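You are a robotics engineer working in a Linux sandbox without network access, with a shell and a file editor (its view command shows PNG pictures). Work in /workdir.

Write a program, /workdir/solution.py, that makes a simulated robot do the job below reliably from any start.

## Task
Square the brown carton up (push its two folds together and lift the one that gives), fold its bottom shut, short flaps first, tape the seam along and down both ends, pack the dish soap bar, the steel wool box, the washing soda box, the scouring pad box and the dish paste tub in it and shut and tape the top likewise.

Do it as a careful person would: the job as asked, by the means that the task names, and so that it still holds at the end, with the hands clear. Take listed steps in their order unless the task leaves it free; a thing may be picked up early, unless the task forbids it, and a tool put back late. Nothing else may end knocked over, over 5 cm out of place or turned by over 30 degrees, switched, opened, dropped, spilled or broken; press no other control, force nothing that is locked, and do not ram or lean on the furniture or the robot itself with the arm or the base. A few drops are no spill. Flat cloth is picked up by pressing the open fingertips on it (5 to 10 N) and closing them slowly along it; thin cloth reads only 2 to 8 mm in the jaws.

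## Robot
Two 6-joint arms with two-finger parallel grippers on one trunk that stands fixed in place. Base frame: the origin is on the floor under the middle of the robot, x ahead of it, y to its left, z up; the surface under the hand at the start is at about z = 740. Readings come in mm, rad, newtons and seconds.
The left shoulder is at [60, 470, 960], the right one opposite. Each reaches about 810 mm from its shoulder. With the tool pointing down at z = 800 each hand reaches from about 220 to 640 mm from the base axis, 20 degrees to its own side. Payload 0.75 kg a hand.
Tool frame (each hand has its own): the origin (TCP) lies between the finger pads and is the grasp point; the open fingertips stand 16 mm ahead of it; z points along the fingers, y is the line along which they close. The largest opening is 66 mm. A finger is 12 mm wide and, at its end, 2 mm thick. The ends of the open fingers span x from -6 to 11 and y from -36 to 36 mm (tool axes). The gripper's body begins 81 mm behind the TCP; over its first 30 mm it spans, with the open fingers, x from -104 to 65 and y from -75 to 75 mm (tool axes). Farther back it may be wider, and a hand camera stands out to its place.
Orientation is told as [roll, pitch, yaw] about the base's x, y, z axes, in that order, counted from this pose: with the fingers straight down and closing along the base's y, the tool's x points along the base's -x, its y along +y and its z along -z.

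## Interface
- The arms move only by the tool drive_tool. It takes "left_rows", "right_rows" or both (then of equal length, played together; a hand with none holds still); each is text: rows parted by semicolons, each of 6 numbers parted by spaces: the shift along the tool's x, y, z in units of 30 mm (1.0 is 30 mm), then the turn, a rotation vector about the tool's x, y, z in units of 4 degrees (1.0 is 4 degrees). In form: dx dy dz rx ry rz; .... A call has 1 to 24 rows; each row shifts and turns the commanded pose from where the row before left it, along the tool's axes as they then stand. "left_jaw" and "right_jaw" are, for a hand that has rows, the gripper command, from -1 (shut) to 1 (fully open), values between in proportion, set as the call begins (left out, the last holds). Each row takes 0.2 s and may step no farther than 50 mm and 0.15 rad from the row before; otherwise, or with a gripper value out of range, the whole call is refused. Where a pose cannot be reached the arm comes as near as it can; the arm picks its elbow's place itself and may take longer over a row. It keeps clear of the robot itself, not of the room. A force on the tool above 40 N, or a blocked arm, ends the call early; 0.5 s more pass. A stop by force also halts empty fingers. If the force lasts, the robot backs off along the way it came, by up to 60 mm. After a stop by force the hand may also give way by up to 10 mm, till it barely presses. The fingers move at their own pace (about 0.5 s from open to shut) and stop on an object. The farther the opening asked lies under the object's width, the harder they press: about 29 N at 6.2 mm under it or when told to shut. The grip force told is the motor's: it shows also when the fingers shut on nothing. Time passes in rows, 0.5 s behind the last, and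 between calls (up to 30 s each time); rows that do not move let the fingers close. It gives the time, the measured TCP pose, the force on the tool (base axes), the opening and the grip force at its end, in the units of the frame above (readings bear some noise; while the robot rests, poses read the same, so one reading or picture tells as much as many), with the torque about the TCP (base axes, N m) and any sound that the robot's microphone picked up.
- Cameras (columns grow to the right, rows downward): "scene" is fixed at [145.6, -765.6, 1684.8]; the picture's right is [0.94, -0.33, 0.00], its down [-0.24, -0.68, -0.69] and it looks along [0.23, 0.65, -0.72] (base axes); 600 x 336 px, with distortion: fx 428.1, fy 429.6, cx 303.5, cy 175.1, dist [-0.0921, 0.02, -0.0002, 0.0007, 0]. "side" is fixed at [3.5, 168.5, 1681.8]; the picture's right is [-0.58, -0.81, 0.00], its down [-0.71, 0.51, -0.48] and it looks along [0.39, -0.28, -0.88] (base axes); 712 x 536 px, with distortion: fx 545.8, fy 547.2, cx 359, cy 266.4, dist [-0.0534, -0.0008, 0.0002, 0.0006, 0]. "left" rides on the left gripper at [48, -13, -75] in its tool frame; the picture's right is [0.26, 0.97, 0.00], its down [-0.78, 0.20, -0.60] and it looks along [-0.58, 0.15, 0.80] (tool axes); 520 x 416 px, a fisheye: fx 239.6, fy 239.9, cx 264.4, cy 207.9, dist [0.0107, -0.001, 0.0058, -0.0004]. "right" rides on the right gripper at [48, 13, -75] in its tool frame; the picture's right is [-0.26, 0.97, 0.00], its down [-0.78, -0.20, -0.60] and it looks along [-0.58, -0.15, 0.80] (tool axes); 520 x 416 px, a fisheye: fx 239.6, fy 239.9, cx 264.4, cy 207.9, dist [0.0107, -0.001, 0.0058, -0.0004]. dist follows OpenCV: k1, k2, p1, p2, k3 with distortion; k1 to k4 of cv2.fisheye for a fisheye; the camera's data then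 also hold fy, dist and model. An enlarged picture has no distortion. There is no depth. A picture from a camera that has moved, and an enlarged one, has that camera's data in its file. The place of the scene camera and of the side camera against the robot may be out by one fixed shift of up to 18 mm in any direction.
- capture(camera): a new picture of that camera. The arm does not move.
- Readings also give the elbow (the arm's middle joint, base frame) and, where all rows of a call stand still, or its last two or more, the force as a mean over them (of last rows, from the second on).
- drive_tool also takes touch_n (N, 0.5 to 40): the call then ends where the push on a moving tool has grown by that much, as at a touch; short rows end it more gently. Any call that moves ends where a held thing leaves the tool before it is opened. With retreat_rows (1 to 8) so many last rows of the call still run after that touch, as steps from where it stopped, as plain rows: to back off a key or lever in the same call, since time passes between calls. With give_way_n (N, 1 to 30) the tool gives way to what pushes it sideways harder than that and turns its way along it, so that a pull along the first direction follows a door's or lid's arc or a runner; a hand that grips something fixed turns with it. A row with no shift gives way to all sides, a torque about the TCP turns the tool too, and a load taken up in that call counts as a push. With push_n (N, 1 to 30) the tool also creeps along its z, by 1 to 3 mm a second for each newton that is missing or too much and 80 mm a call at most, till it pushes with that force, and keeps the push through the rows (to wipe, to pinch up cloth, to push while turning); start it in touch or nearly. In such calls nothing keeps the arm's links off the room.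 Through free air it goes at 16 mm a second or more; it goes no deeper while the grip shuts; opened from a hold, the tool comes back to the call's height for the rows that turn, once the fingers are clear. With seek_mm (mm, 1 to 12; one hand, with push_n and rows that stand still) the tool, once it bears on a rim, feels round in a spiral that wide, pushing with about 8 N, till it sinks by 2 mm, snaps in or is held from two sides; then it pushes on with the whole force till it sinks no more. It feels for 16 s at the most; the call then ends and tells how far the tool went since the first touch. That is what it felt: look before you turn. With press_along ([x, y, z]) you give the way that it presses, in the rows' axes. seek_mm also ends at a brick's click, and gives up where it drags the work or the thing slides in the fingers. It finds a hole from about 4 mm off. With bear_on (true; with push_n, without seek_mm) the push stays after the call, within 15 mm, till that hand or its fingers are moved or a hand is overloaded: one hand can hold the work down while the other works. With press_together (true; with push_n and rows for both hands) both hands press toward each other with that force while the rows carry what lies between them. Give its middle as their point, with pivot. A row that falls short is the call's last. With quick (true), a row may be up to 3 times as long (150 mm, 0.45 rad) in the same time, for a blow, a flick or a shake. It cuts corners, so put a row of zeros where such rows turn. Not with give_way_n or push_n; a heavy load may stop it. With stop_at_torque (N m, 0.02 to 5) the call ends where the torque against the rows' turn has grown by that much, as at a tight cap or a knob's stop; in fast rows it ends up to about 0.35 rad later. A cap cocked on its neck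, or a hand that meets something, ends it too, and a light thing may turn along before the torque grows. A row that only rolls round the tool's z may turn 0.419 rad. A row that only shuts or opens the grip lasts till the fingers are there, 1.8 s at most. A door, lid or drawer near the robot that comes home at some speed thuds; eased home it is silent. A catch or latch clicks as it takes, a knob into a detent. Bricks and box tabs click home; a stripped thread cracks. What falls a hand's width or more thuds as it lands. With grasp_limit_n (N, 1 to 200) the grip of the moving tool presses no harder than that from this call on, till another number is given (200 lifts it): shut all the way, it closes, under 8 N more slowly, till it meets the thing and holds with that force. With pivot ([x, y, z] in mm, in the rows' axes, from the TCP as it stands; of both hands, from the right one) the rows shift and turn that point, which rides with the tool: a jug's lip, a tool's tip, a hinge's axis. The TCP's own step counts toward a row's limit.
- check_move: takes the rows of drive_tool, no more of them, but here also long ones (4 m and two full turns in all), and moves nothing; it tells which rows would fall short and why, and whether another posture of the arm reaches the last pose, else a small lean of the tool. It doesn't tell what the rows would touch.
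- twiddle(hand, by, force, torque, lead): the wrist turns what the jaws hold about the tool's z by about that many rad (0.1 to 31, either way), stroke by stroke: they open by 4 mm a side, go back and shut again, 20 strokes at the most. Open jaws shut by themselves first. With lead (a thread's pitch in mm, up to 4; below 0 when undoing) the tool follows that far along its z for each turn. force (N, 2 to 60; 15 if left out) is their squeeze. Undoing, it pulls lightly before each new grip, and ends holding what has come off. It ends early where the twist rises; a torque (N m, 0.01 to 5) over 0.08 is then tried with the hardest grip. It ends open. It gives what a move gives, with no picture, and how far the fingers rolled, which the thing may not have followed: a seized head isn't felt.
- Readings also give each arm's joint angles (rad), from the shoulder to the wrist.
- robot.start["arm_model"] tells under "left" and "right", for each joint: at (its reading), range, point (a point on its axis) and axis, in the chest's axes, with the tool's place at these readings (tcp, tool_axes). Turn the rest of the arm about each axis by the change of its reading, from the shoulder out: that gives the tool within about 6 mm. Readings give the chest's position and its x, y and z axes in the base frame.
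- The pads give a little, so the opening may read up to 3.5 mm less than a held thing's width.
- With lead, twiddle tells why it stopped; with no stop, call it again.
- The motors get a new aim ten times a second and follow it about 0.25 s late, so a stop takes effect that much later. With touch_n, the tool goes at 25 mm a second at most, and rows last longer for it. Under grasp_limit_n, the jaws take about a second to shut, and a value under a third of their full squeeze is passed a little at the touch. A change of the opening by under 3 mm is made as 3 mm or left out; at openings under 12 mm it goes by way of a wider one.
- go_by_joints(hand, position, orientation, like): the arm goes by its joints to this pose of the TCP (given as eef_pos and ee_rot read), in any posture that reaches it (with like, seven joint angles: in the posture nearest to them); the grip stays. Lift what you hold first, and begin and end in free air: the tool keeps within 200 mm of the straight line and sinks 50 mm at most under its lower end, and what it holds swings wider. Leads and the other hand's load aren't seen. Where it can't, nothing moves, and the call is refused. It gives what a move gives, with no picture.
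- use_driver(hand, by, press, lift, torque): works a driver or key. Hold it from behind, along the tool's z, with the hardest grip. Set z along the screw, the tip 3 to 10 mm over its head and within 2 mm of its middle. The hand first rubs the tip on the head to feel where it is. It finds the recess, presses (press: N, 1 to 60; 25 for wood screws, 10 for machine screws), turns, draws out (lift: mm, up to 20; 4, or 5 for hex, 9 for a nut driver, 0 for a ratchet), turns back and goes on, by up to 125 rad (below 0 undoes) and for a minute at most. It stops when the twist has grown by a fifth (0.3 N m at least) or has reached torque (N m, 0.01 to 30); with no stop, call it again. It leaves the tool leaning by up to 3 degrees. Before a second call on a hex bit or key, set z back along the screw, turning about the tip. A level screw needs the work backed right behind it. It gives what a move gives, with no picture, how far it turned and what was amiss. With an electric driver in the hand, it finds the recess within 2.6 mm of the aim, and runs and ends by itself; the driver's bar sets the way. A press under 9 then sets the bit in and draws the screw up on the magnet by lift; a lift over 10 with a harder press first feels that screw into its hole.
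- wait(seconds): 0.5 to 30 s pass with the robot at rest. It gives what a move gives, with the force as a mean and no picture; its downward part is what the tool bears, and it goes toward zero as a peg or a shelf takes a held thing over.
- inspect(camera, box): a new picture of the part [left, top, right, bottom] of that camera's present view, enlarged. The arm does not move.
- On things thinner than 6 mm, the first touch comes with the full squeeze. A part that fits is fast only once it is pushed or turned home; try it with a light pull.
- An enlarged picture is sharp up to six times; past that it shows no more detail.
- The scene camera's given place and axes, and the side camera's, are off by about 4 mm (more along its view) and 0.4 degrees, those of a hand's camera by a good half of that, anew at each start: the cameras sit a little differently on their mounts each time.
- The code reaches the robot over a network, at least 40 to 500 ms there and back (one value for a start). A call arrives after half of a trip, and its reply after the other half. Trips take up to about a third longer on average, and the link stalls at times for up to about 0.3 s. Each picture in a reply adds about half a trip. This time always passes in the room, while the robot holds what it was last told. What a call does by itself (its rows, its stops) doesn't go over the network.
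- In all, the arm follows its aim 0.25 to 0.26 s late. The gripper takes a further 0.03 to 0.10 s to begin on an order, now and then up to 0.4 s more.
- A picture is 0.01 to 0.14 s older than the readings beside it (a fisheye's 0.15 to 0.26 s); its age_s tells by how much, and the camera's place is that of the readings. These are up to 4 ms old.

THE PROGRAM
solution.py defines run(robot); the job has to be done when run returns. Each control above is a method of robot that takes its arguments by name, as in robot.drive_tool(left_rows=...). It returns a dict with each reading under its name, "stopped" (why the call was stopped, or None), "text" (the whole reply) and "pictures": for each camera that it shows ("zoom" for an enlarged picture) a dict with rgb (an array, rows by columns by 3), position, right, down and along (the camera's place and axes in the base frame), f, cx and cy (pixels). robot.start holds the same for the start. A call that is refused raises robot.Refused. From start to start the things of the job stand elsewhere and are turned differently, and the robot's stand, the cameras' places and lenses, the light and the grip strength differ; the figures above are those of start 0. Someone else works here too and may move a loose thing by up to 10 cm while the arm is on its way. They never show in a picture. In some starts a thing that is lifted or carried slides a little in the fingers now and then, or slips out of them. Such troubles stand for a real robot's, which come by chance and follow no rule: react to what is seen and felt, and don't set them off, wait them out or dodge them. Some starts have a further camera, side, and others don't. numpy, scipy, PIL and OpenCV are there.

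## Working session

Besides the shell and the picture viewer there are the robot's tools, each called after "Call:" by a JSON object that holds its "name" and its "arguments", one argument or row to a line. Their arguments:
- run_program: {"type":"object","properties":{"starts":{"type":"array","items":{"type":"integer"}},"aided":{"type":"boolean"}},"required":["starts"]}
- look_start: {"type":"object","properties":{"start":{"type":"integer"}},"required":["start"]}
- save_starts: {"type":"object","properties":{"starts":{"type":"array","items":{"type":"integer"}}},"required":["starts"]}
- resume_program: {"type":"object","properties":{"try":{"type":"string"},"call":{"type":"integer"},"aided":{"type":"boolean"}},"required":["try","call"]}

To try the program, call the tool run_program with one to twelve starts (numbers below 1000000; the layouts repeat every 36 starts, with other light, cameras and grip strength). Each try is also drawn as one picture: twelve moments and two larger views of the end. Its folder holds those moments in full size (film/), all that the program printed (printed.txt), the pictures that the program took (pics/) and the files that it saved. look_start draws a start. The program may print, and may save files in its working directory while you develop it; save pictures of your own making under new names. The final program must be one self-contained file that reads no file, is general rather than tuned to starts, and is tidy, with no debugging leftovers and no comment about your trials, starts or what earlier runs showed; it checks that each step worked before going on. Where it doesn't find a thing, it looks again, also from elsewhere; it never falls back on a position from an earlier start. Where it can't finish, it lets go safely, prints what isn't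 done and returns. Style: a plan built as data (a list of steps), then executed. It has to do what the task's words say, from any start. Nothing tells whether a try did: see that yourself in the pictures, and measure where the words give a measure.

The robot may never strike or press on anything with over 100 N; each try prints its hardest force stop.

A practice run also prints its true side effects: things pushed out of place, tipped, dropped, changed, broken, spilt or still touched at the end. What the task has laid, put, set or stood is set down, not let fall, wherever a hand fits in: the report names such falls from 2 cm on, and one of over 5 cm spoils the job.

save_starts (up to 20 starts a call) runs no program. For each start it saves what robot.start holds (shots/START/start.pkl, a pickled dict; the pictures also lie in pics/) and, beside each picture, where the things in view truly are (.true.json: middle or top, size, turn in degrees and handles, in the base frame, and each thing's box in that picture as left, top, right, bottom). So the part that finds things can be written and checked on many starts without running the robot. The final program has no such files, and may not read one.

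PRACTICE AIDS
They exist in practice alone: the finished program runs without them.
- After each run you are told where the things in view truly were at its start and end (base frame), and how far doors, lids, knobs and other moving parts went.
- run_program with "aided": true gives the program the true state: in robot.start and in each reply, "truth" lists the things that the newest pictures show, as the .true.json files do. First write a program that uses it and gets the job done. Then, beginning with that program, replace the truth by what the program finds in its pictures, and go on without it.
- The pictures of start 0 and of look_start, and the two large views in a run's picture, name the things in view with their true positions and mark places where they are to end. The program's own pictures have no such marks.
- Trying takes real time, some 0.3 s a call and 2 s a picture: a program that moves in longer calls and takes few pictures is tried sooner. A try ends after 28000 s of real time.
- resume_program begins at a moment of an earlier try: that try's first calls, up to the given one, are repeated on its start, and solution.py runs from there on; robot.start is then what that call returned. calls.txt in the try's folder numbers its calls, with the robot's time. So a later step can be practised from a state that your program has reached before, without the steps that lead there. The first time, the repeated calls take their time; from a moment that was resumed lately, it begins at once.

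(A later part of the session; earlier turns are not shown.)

```bash
cd /workdir; ls
```

```text
__pycache__
ba.py
ba17.pkl
ba2.py
ba20.pkl
camerr.py
dev.py
fr.py
fr2.py
kp.py
lay.py
lib.py
mont.py
pics
ra.py
reach.py
runs
shots
solution.py
src
st.py
start0
tb.py
v
```

```bash
cd /workdir; cat src/a_geometry.py src/b_arms.py; cat lib.py; cat dev.py; cat ra.py
```

```text
"""Square up a flat carton, tape its bottom, pack five things in it and tape its top."""
import cv2
import numpy as np

# ---------------------------------------------------------------- geometry

X, Y, Z = np.eye(3)
TABLE = 740.0
HANDS = ("left", "right")


class Trouble(Exception):
    """A step cannot go on."""


def vec(*values):
    return np.array(values, float)


def unit(v):
    return np.asarray(v, float) / np.linalg.norm(v)


def sin(degrees):
    return np.sin(np.radians(degrees))


def cos(degrees):
    return np.cos(np.radians(degrees))


def wrap(degrees, period=360):
    return (degrees + period / 2) % period - period / 2


def heading(degrees):
    return vec(cos(degrees), sin(degrees), 0)


def bearing(v):
    return np.degrees(np.arctan2(v[1], v[0]))


def at_height(p, z):
    return vec(p[0], p[1], z)


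def rot_exp(v):
    return cv2.Rodrigues(np.asarray(v, float))[0]


def rot_log(R):
    v = vec(R[2, 1] - R[1, 2], R[0, 2] - R[2, 0], R[1, 0] - R[0, 1]) / 2
    s, c = np.linalg.norm(v), (np.trace(R) - 1) / 2
    if s < 1e-6:
        return v if c > 0 else cv2.Rodrigues(R)[0].ravel()
    return v * np.arctan2(s, c) / s


def turn(axis, degrees):
    return rot_exp(unit(axis) * np.radians(degrees))


def about_y(a):
    c, s = np.cos(a), np.sin(a)
    return np.array([[c, 0, s], [0, 1, 0], [-s, 0, c]])


def about_z(a):
    c, s = np.cos(a), np.sin(a)
    return np.array([[c, -s, 0], [s, c, 0], [0, 0, 1]])


def tool_frame(fingers, closing):
    """The hand's axes, given the way its fingers point and the line along which they close."""
    z = unit(fingers)
    y = unit(closing - z * (closing @ z))
    return np.c_[np.cross(y, z), y, z]


def pointing(azimuth, dip):
    """An upright hand whose fingers point toward the azimuth, dipped below the level."""
    return tool_frame(heading(azimuth) * cos(dip) - Z * sin(dip), heading(azimuth + 90))


# ---------------------------------------------------------------- arms

TIP = vec(3, 0, 16)                                    # fingertips in the tool frame
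JOINT_STIFFNESS = vec(150, 200, 350, 55, 150, 20)      # N m / rad
JOINT_LAG = vec(2.5, 8, 7, 1, 4, 2) / 1000             # rad lost to friction
NO_PUSH = np.zeros(6)


class Arm:
    """Kinematics of one arm, and what it was last told."""

    def __init__(self, name, start):
        model = start["arm_model"][name]
        used = [0, 1, 3, 4, 5, 6]
        points = np.array(model["point"])[used]
        self.name = name
        self.shoulder = points[1] + start["chest position"]
        self.limits = np.array(model["range"])[used]
        self.upper = np.linalg.norm(points[2] - points[1])
        self.fore = np.linalg.norm(points[4] - points[2])
        self.hand = np.linalg.norm(np.array(model["tcp"]) - points[4])
        self.crank = np.arcsin(59.6 / self.upper)      # the upper arm is cranked forward
        self.offset = np.zeros(6)                      # true joint angles less their readings
        self.trim = np.zeros(6)
        self.way = np.zeros(6)                         # the way each joint last moved
        self.push = NO_PUSH
        self.told = self.aim = self.aim_q = None

    def chain(self, q):
        base = about_z(q[0])
        upper = base @ about_y(q[1] + self.crank)
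        fore = base @ about_y(q[1] + q[2])
        rolled = fore @ about_z(q[3])
        R = rolled @ about_y(q[4]) @ about_z(q[5])
        elbow = self.shoulder + self.upper * upper[:, 2]
        wrist = elbow + self.fore * fore[:, 2]
        points = [self.shoulder, self.shoulder, elbow, wrist, wrist, wrist]
        axes = [Z, base[:, 1], base[:, 1], fore[:, 2], rolled[:, 1], R[:, 2]]
        return wrist + self.hand * R[:, 2], R, np.array(points), np.array(axes)

    def forward(self, q):
        return self.chain(q)[:2]

    def stretch(self, p, R):
        return np.linalg.norm(p - self.hand * R[:, 2] - self.shoulder)

    def solutions(self, p, R):
        """Both wrist postures that give the pose, whether or not the joints allow them."""
        w = p - self.hand * R[:, 2] - self.shoulder
        span = min(np.linalg.norm(w), self.upper + self.fore - 1e-6)
        bend = np.arccos((span ** 2 - self.upper ** 2 - self.fore ** 2) / (2 * self.upper * self.fore))
        lead = np.arctan2(self.fore * np.sin(bend), self.upper + self.fore * np.cos(bend))
        q0 = np.arctan2(w[1], w[0])
        q1 = np.arctan2(np.hypot(w[0], w[1]), w[2]) - lead - self.crank
        q2 = bend + self.crank
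        M = (about_z(q0) @ about_y(q1 + q2)).T @ R
        pitch = np.arccos(np.clip(M[2, 2], -1, 1))
        return [vec(q0, q1, q2, np.arctan2(s * M[1, 2], s * M[0, 2]), s * pitch,
                    np.arctan2(s * M[2, 1], -s * M[2, 0])) for s in (1, -1)]

    def inverse(self, p, R, near):
        return min(self.solutions(p, R), key=lambda q: abs(q[3] - near[3]) + 3 * abs(q[4] - near[4]))

    def room(self, q):
        """How far (rad) the posture is from the nearest joint limit."""
        return min((q - self.limits[:, 0]).min(), (self.limits[:, 1] - q).min())

    def command(self, q, way, push):
        """The pose to ask for so that the soft joints come to rest at q while the tool exerts push."""
        p, _, points, axes = self.chain(q)
        torque = np.cross(axes, p - points) @ push[:3] / 1000 + axes @ push[3:]
        load = Y_JOINT * 1.3e-3 * np.hypot(*(points[4] - self.shoulder)[:2]) / 62
        sag = 1.385 * load - Y_JOINT * 4.9e-3
        return self.forward(q - self.offset + (JOINT_LAG + load) * way - sag + self.trim + torque / JOINT_STIFFNESS)


Y_JOINT = vec(0, 1, 0, 0, 0, 0)
import numpy as np, cv2, pickle, os
from scipy.spatial.transform import Rotation as Rot
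np.set_printoptions(precision=1, suppress=True, linewidth=170)
R0=np.diag([-1.,1.,-1.])
A=lambda *v: np.array(v,float)
def unit(v): v=np.asarray(v,float); return v/np.linalg.norm(v)
def rv(v): return Rot.from_rotvec(v).as_matrix()
def logR(R): return Rot.from_matrix(R).as_rotvec()
def Rz(d): return rv([0,0,np.radians(d)])
def Ry(d): return rv([0,np.radians(d),0])
def Rx(d): return rv([np.radians(d),0,0])
def rpy(r): return Rot.from_euler('xyz',r).as_matrix()@R0
def torpy(R): return Rot.from_matrix(R@R0).as_euler('xyz')
def frame(z,y):
    z=unit(z); y=np.asarray(y,float); y=unit(y-z*(y@z)); return np.c_[np.cross(y,z),y,z]
def framex(z,x):
    z=unit(z); x=np.asarray(x,float); x=unit(x-z*(x@z)); return np.c_[x,np.cross(z,x),z]
class Kin:
    def __init__(s,start,h):
        m=start['arm_model'][h]; k=[0,1,3,4,5,6]
        s.at=np.array(m['at'])[k]; s.rng=np.array(m['range'])[k]
        s.pt=np.array(m['point'])[k]+A(0,0,960); s.ax=np.array([unit(a) for a in np.array(m['axis'])[k]])
        s.p=np.array(m['tcp'])+A(0,0,960); u,_,vt=np.linalg.svd(np.array(m['tool_axes']).T); s.R=u@vt
    def fk(s,q,jac=False):
        R=np.eye(3); t=np.zeros(3); P=[];X=[]
        for i in range(6):
            P.append(R@s.pt[i]+t); X.append(R@s.ax[i])
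            Q=cv2.Rodrigues(s.ax[i]*(q[i]-s.at[i]))[0]
            t=R@(s.pt[i]-Q@s.pt[i])+t; R=R@Q
        p=R@s.p+t; R=R@s.R
        if not jac: return p,R
        P=np.array(P);X=np.array(X)
        return p,R,np.r_[np.cross(X,p-P).T,X.T],P
    def ik(s,p,R,q0,n=40):
        q=np.array(q0,float); W=A(1,1,1,200,200,200)
        for _ in range(n):
            pp,RR,J,_=s.fk(q,True)
            e=np.r_[p-pp,cv2.Rodrigues(R@RR.T)[0].ravel()]*W
            if np.abs(e).max()<0.05: break
            J=J*W[:,None]
            d=np.linalg.solve(J.T@J+100*np.eye(6),J.T@e)
            d*=min(1,0.3/np.abs(d).max())
            q=np.clip(q+d,s.rng[:,0],s.rng[:,1])
        return q,np.linalg.norm(e)
LAG=A(2.5,8.,7.,1.,4.,2.)/1000
KP=A(150,200,350,55,150,20)
CAL20={'left':np.radians([.9,.5,-.5,-2.2,-.3,3.4]),'right':np.radians([.3,.1,0,-.5,-.3,.2])}
class Bot:
    def __init__(s,robot,cal=None):
        s.r=robot; s.last=robot.start; s.n=0; s.truth=None
        if 'arm_model' not in robot.start: return
        H=('left','right')
        s.kin={h:Kin(robot.start,h) for h in H}; s.cams=dict(robot.start['pictures'])
        s.dq=cal or {h:np.zeros(6) for h in H}
        s.cmd={h:s.read(h) for h in H}; s.qa={h:s.q(h) for h in H}; s.aim={h:s.pose(h) for h in H}
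        s.dirn={h:np.zeros(6) for h in H}; s.trim={h:np.zeros(6) for h in H}
    def read(s,h): return np.array(s.last[h+'_eef_pos']),rpy(s.last[h+'_ee_rot'])
    def q(s,h):
        q=np.array(s.last[h+'_joint angles'])[[0,1,3,4,5,6]]
        return s.kin[h].ik(*s.read(h),q,2)[0]+s.dq[h]
    def pose(s,h): return s.kin[h].fk(s.q(h))
    def F(s,h): return np.array(s.last[h+'_force'])
    def M(s,h): return np.array(s.last[h+'_moment'])
    def w(s,h): return s.last[h+'_grip_width']
    def call(s,name,**k):
        r=getattr(s.r,name)(**k); s.n+=1
        if 'left_eef_pos' in r: s.last=r
        ex=[l for l in r['text'].split('\n') if not l.startswith(('t:','left_','right_','chest','left joints','right joints','truth','stops so far')) and 'of its own' not in l and l!='taken' and l.strip()]
        if ex: print(f'  [{s.n}]',' | '.join(ex).replace('the force on the tool changed by as much as was asked','touch').split('; the commanded' if not getattr(s,'verbose',0) else '@@')[0][:600])
        return r
    def report(s,tag='',hs=('left','right')):
        for h in hs:
            p,R=s.pose(h); c,C=s.aim[h]
            print(f"#{s.n} {tag} {h[0]} p{p} dp{p-c} dr{np.degrees(logR(R@C.T))} F{s.F(h)} w{s.w(h)} g{s.last[h+'_grasp_force']}")
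    def command(s,h,q,dirn,Wr=np.zeros(6)):
        _,_,J,P=s.kin[h].fk(q,True); ff=J.T@(Wr*A(1e-3,1e-3,1e-3,1,1,1))/KP; load=np.hypot(*(P[4]-P[1])[:2])/62
        lag=LAG+A(0,1.3e-3*load,0,0,0,0); sag=A(0,1.8e-3*load-4.9e-3,0,0,0,0)
        return s.kin[h].fk(q-s.dq[h]+lag*dirn-sag+s.trim[h]+ff)
    def path(s,left=None,right=None,step=30,ang=6,hold=0,jaws={},comp=True,**kw):
        W={h:w for h,w in(('left',left),('right',right)) if w}
        cur={h:s.aim[h] for h in W}; seq={h:[] for h in W}
        if not hasattr(s,'wr'): s.wr={h:np.zeros(6) for h in('left','right')}
        wq={h:[] for h in W}; cw=dict(s.wr)
        for i in range(max(len(w) for w in W.values())):
            tg={h:W[h][min(i,len(W[h])-1)] for h in W}
            tw={h:np.r_[tuple(t[2:])+(np.zeros(6),)][:6] for h,t in tg.items()}
            tg={h:(np.array(t[0],float),cur[h][1] if t[1] is None else t[1]) for h,t in tg.items()}
            n=1
            for h in W:
                n=max(n,int(np.ceil(np.linalg.norm(tg[h][0]-cur[h][0])/step-1e-6)),int(np.ceil(np.degrees(np.linalg.norm(logR(cur[h][1].T@tg[h][1])))/ang-1e-6)))
            for h in W: n=max(n,int(np.linalg.norm((tw[h]-cw[h])[:3])/4))
            for h in W:
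                wq[h]+=[cw[h]+(tw[h]-cw[h])*k/n for k in range(1,n+1)]; cw[h]=tw[h]
                (p0,Ra),(p1,Rb)=cur[h],tg[h]; v=logR(Ra.T@Rb)
                seq[h]+=[(p0+(p1-p0)*k/n,Ra@rv(v*k/n)) for k in range(1,n+1)]
                cur[h]=tg[h]
        for h in W: seq[h]+=[seq[h][-1]]*hold; wq[h]+=[wq[h][-1]]*hold
        s.wr=cw
        S={}
        for h in W:
            q=s.qa[h]; d=s.dirn[h]; m=9; worst=0; dq=0; S[h]=[]; far=0
            for (p1,R1),Wr in zip(seq[h],wq[h]):
                q1,e=s.kin[h].ik(p1,R1,q); dq=max(dq,np.abs(q1-q).max()); m=min(m,abs(q1[4])); worst=max(worst,e); far=max(far,np.linalg.norm(p1-200*R1[:,2]-s.kin[h].pt[1]))
                if comp: d=np.clip(d+(q1-q)/0.005,-1,1)
                q=q1; S[h].append(((p1,R1),q,d,s.command(h,q,d,Wr)))
            if m<0.15 or worst>1 or dq>0.5 or far>585: print(f'far {far:.0f}',f'IKWARN #{s.n+1} {h} minq5 {m:.2f} err {worst:.0f} dq {dq:.2f} q',np.round(q,2).tolist())
        return s.play(S,jaws,**kw)
    def play(s,S,jaws={},**kw):
        N=len(next(iter(S.values()))); nc=-(-N//24); sz=-(-N//nc)
        for a in range(0,N,sz):
            k=dict(kw); c0=dict(s.cmd)
            for h in S:
                p,R=s.cmd[h]; rows=[]
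                for _,_,_,(p1,R1) in S[h][a:a+sz]:
                    d=R.T@(p1-p); w=logR(R.T@R1); d*=min(1,49/(np.linalg.norm(d)+1e-9)); w*=min(1,0.148/(np.linalg.norm(w)+1e-9))
                    rows.append(' '.join(f'{x:.5f}' for x in np.r_[d/30,np.degrees(w)/4])); p,R=p+R@d,R@rv(w)
                k[h+'_rows']=';'.join(rows); s.cmd[h]=(p,R)
                if h in jaws: k[h+'_jaw']=float(np.clip(jaws[h]/33-1,-1,1))
            r=s.call('drive_tool',**k)
            if r['stopped'] or 'out of reach' in r['text']:
                for h in S:
                    pts=[c0[h]]+[x[3] for x in S[h][a:a+sz]]; p=s.read(h)[0]; best=None
                    for i,((pa,Ra),(pb,Rb)) in enumerate(zip(pts,pts[1:])):
                        d=pb-pa; t=np.clip((p-pa)@d/max(d@d,1e-6),0,1); c=pa+t*d; e=np.linalg.norm(c-p)
                        if best is None or e<best[0]: best=(e,c,Ra@rv(t*logR(Ra.T@Rb)),i)
                    s.cmd[h]=s.read(h) if 'now the measured one' in r['text'] else best[1:3]; s.qa[h]=s.q(h); s.aim[h]=(s.pose(h)[0],S[h][a+best[3]][0][1]); s.dirn[h]=S[h][a+best[3]][2]*0
                if 'now the measured one' in r['text']:
                    for h in('left','right'): s.cmd[h]=s.read(h); s.qa[h]=s.q(h); s.aim[h]=s.pose(h); s.dirn[h]=np.zeros(6)
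                s.report('stop',list(S))
                return False
            for h in S: s.aim[h],s.qa[h],s.dirn[h],_=S[h][min(a+sz,N)-1]
            if 'push_n' in kw or 'give_way_n' in kw:
                for h in S: s.cmd[h]=s.read(h); s.qa[h]=s.q(h); s.aim[h]=s.pose(h); s.dirn[h]=np.zeros(6)
        return True
    def settle(s,*hs,tol=1.5,n=3):
        for _ in range(n):
            S={}
            for h in hs:
                if np.linalg.norm(s.pose(h)[0]-s.aim[h][0])<tol: continue
                e=s.qa[h]-s.q(h); d=s.dirn[h].copy(); big=abs(e)>0.0015
                same=big&(np.sign(e)*d>0.5); s.trim[h]=s.trim[h]+e*same+e*big*~same*0.5; d[big]=np.sign(e[big])
                S[h]=[(s.aim[h],s.qa[h],d,s.command(h,s.qa[h],d,getattr(s,'wr',{h:np.zeros(6)})[h]))]*2
            if not S: break
            s.play(S)
    def go(s,h,p,R=None,jaw=None,F=None,**kw):
        return s.path(**{h:[(p,R,getattr(s,'wr',{h:np.zeros(6)})[h] if F is None else F)]},jaws={} if jaw is None else {h:jaw},**kw)
    def rel(s,h,d,**kw): return s.go(h,s.aim[h][0]+np.array(d,float),**kw)
    def jaw(s,h,w,**kw): return s.go(h,s.aim[h][0],jaw=w,hold=2,**kw)
    def joints(s,h,p,R,like=None):
        q,e=s.kin[h].ik(A(*p),R,s.qa[h] if like is None else like,100); pc,Rc=s.command(h,q,np.zeros(6))
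        s.call('go_by_joints',hand=h,position=pc.tolist(),orientation=torpy(Rc).tolist(),like=np.insert(q,2,0).tolist())
        s.cmd[h]=(pc,Rc); s.aim[h]=(A(*p),R); s.qa[h]=q; s.dirn[h]=np.zeros(6)
    def pic(s,cam,name=None):
        r=s.call('capture',camera=cam); p=r['pictures'][cam]; s.save(p,name or cam); s.truth=r.get('truth'); return p
    def zoom(s,cam,box,name=None):
        r=s.call('inspect',camera=cam,box=[int(x) for x in box]); p=r['pictures']['zoom']; s.save(p,name or 'z'+cam); s.truth=r.get('truth'); return p
    def zoomat(s,cam,P,size,name=None):
        c=s.cams[cam] if cam in('scene','side') else None
        uv=project(c,np.array([P]))[0]; d=(np.array(P)-c['position'])@c['along']; H,W=c['rgb'].shape[:2]
        w=min(W,max(size*c['f']/d,W/6)); h=w*H/W
        x=np.clip(uv[0]-w/2,0,W-w); y=np.clip(uv[1]-h/2,0,H-h)
        return s.zoom(cam,[x,y,x+w,y+h],name)
    def save(s,p,name):
        cv2.imwrite(f'{s.n:03d}_{name}.png',p['rgb'][:,:,::-1])
        pickle.dump(({k:v for k,v in p.items() if k!='rgb'},{k:v for k,v in s.last.items() if k!='pictures'}),open(f'{s.n:03d}_{name}.pkl','wb'))
    def dump(s):
        pickle.dump({k:v for k,v in s.__dict__.items() if k!='r'},open(f'state_{s.n}.pkl','wb'))
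    def load(s,f):
        d=pickle.load(open(f,'rb')); s.__dict__.update(d)
    def T(s,name):
        for t in s.last.get('truth') or []:
            if t['name']==name: return t
    def angles(s):
        T=s.truth or []; nm=lambda n:''.join({'left':'L','right':'R','front':'F','back':'K','top':'t','bottom':'b','wall':'w','flap':''}[w] for w in n.split()[2:])
        print('   ',' '.join(f"{nm(t['name'])}={t['now']:.0f}" for t in sorted(T,key=lambda t:t['name'][-6:]+t['name']) if 'now' in t), *[f"{t['name'].split()[-1]}{t['centre']} yaw{t.get('yaw')} tilt{t.get('tilt')}" for t in T if t['name'] in('brown carton','red tape gun')])
def project(c,P):
    X=(np.asarray(P,float)-c['position'])@np.c_[c['right'],c['down'],c['along']]
    d=c.get('dist'); fy=c.get('fy',c['f'])
    if c.get('model')=='fisheye':
        r=np.hypot(X[...,0],X[...,1])+1e-9; t=np.arctan2(r,X[...,2]); t2=t*t
        k=t*(1+t2*(d[0]+t2*(d[1]+t2*(d[2]+t2*d[3]))))/r; x,y=X[...,0]*k,X[...,1]*k
    else:
        x,y=X[...,0]/X[...,2],X[...,1]/X[...,2]
        if d is not None:
            r2=x*x+y*y; k=1+r2*(d[0]+r2*(d[1]+r2*d[4]))
            x,y=x*k+2*d[2]*x*y+d[3]*(r2+2*x*x),y*k+d[2]*(r2+2*y*y)+2*d[3]*x*y
    return np.stack([c['f']*x+c['cx'],fy*y+c['cy']],-1)
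def rays(c,uv):
    uv=np.asarray(uv,float); x=(uv[...,0]-c['cx'])/c['f']; y=(uv[...,1]-c['cy'])/c.get('fy',c['f']); d=c.get('dist')
    if c.get('model')=='fisheye':
        r=np.hypot(x,y)+1e-9; t=r.copy()
        for _ in range(8): t2=t*t; t=r/(1+t2*(d[0]+t2*(d[1]+t2*(d[2]+t2*d[3]))))
        X=np.stack([x/r*np.sin(t),y/r*np.sin(t),np.cos(t)],-1)
    else:
        if d is not None:
            x0,y0=x,y
            for _ in range(8):
                r2=x*x+y*y; k=1+r2*(d[0]+r2*(d[1]+r2*d[4]))
                x,y=(x0-2*d[2]*x*y-d[3]*(r2+2*x*x))/k,(y0-d[2]*(r2+2*y*y)-2*d[3]*x*y)/k
        X=np.stack([x,y,np.ones_like(x)],-1); X=X/np.linalg.norm(X,axis=-1,keepdims=True)
    return X@np.c_[c['right'],c['down'],c['along']].T
def onplane(c,uv,z):
    d=rays(c,uv); return c['position']+d*((z-c['position'][2])/d[...,2])[...,None]
def topview(c,z,x0=200,x1=950,y0=-450,y1=400,res=1.5):
    xs=np.arange(x1,x0,-res); ys=np.arange(y1,y0,-res); Y,X=np.meshgrid(ys,xs)
    uv=project(c,np.stack([X,Y,np.full_like(X,z)],-1)).astype(np.float32)
    return cv2.remap(c['rgb'],uv[...,0],uv[...,1],cv2.INTER_CUBIC)
def loadpic(f):
    f=f.rsplit('.',1)[0]; c,last=pickle.load(open(f+'.pkl','rb')); c['rgb']=cv2.imread(f+'.png')[:,:,::-1].copy(); c['last']=last; return c

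def tip(P,R,y=0):
    return (np.asarray(P,float)-R@A(3,y,16),R)

sn=lambda a:np.sin(np.radians(a)); cs=lambda a:np.cos(np.radians(a))
def TT(b,cam='side'):
    r=b.call('capture',camera=cam); b.truth=r.get('truth'); return {t['name'].replace('brown carton ',''):t for t in b.truth}
from lib import *
Z=A(0,0,1)
def az(a): return A(cs(a),sn(a),0)
def tipat(P,R,n):
    return (A(*P)-R@A(3,0,16)-n*6*abs(R[:,0]@n),R)
def tp(b,h): p,R=b.pose(h); return p+R@A(3,0,16)
def see(b,C=(420,0,850),size=560,tag='',hs=('left','right')):
    b.zoomat('side',A(*C),size); print(f'#{b.n}',tag,*[f'{h[0]}{tp(b,h)} F{b.F(h)}' for h in hs],end=''); b.angles()
def resume(robot,f):
    b=Bot(robot,CAL20); b.load(f); b.last=robot.start if 'left_eef_pos' in robot.start else b.last; return b
def boxpose(b):
    T={t['name'].replace('brown carton ',''):t for t in b.truth}
    for t in b.truth:
        if t['name']=='brown carton inside': return A(*t['top'][:2],0),t['yaw']
    f=T['brown carton']; return f
def T_(psi,phi): return frame(az(psi)*cs(phi)-Z*sn(phi),az(psi+90))
def gunpose(P,d,lean,al,u):
    U=cs(lean)*Z+sn(lean)*d; V=sn(lean)*Z-cs(lean)*d; W=np.cross(V,U)
    return P+u*U+35.5*V,frame(-cs(al)*U-sn(al)*W,V)
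def guninfo(b):
    g=[t for t in b.truth if t['name']=='red tape gun']
    if not g: print('no gun'); return
    p,R=b.pose('right'); d=R.T@(A(*g[0]['centre'])-p); al=np.degrees(np.arctan2(-d[0],d[2])); u=142+np.hypot(d[0],d[2])
    print(f'   gun al {al:.1f} u {u:.0f} dv {d[1]-16:.1f} tilt {g[0]["tilt"]} w {b.w("right")} g {b.last["right_grasp_force"]}'); return al,u
def gunworld(b):
    g=[t for t in b.truth if t['name']=='red tape gun']
    if not g: print('no gun'); return
    g=g[0]; c=A(*g['centre']); e=unit(A(*g['handles'][0])-c); p,R=b.pose('right')
    # W from tilt: perpendicular to e, nearest to the jaws' idea of it
    W0=unit(np.cross(e,R[:,1])); best=None
    for a in np.arange(-20,20,.25):
        W=rv(e*np.radians(a))@W0; V1=np.cross(W,e); U=e*cs(9.66)+V1*sn(9.66)
        err=(abs(np.degrees(np.arccos(abs(W[2])))-min(g['tilt'],180-g['tilt'])))**2*0+a*a
        if best is None or err<best[0]: best=(err,U,W)
    _,U,W=best; V=np.cross(W,U); return c-142*U-51.5*V,np.c_[U,V,W]
def gunfix(b):
    r=gunworld(b)
    if r is None: return
    p,R=b.pose('right'); ro=R.T@(r[0]-p); G=R.T@r[1]; U=G[:,0]
    print(f'   gun al {np.degrees(np.arctan2(U[0],-U[2])):.1f} pry {np.degrees(np.arcsin(U[1])):.1f} roller {ro} world roller {r[0]} w {b.w("right")}')
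    return ro,G
def gunat(gm,P,d,lean,roll=0):
    U=cs(lean)*Z+sn(lean)*d; V=sn(lean)*Z-cs(lean)*d; R=rv(d*np.radians(roll))@np.c_[U,V,np.cross(U,V)]@gm[1].T
    return P-R@gm[0],R
import pickle
exec(open('/workdir/src/a_geometry.py').read()); exec(open('/workdir/src/b_arms.py').read())
np.set_printoptions(precision=2,suppress=True,linewidth=170)
st=pickle.load(open('/workdir/shots/20/start.pkl','rb')); AR={h:Arm(h,st) for h in HANDS}
def scan(h,poses,n=6,br=0):
    a=AR[h]; Q=[];S=[]; q=a.solutions(*poses[0])[br]
    for (p0,R0),(p1,R1) in zip(poses,poses[1:]):
        v=rot_log(R0.T@R1)
        for f in np.linspace(0,1,n):
            p,R=p0+(p1-p0)*f,R0@rot_exp(v*f); q=a.inverse(p,R,q); Q.append(q); S.append(a.stretch(p,R))
    Q=np.array(Q); jump=np.abs(np.diff(Q,axis=0)).max()
    return f'{max(S):.0f}/{abs(Q[:,4]).min():.2f}/{min(a.room(q) for q in Q):+.2f}'+('J' if jump>1 else ' '),Q
def gun(P,d,lean,al,u):
    U=cos(lean)*Z+sin(lean)*d; V=sin(lean)*Z-cos(lean)*d; W=np.cross(V,U); R=tool_frame(-cos(al)*U-sin(al)*W,V)
    return P+u*U+35.5*V-14*R[:,2],R
```

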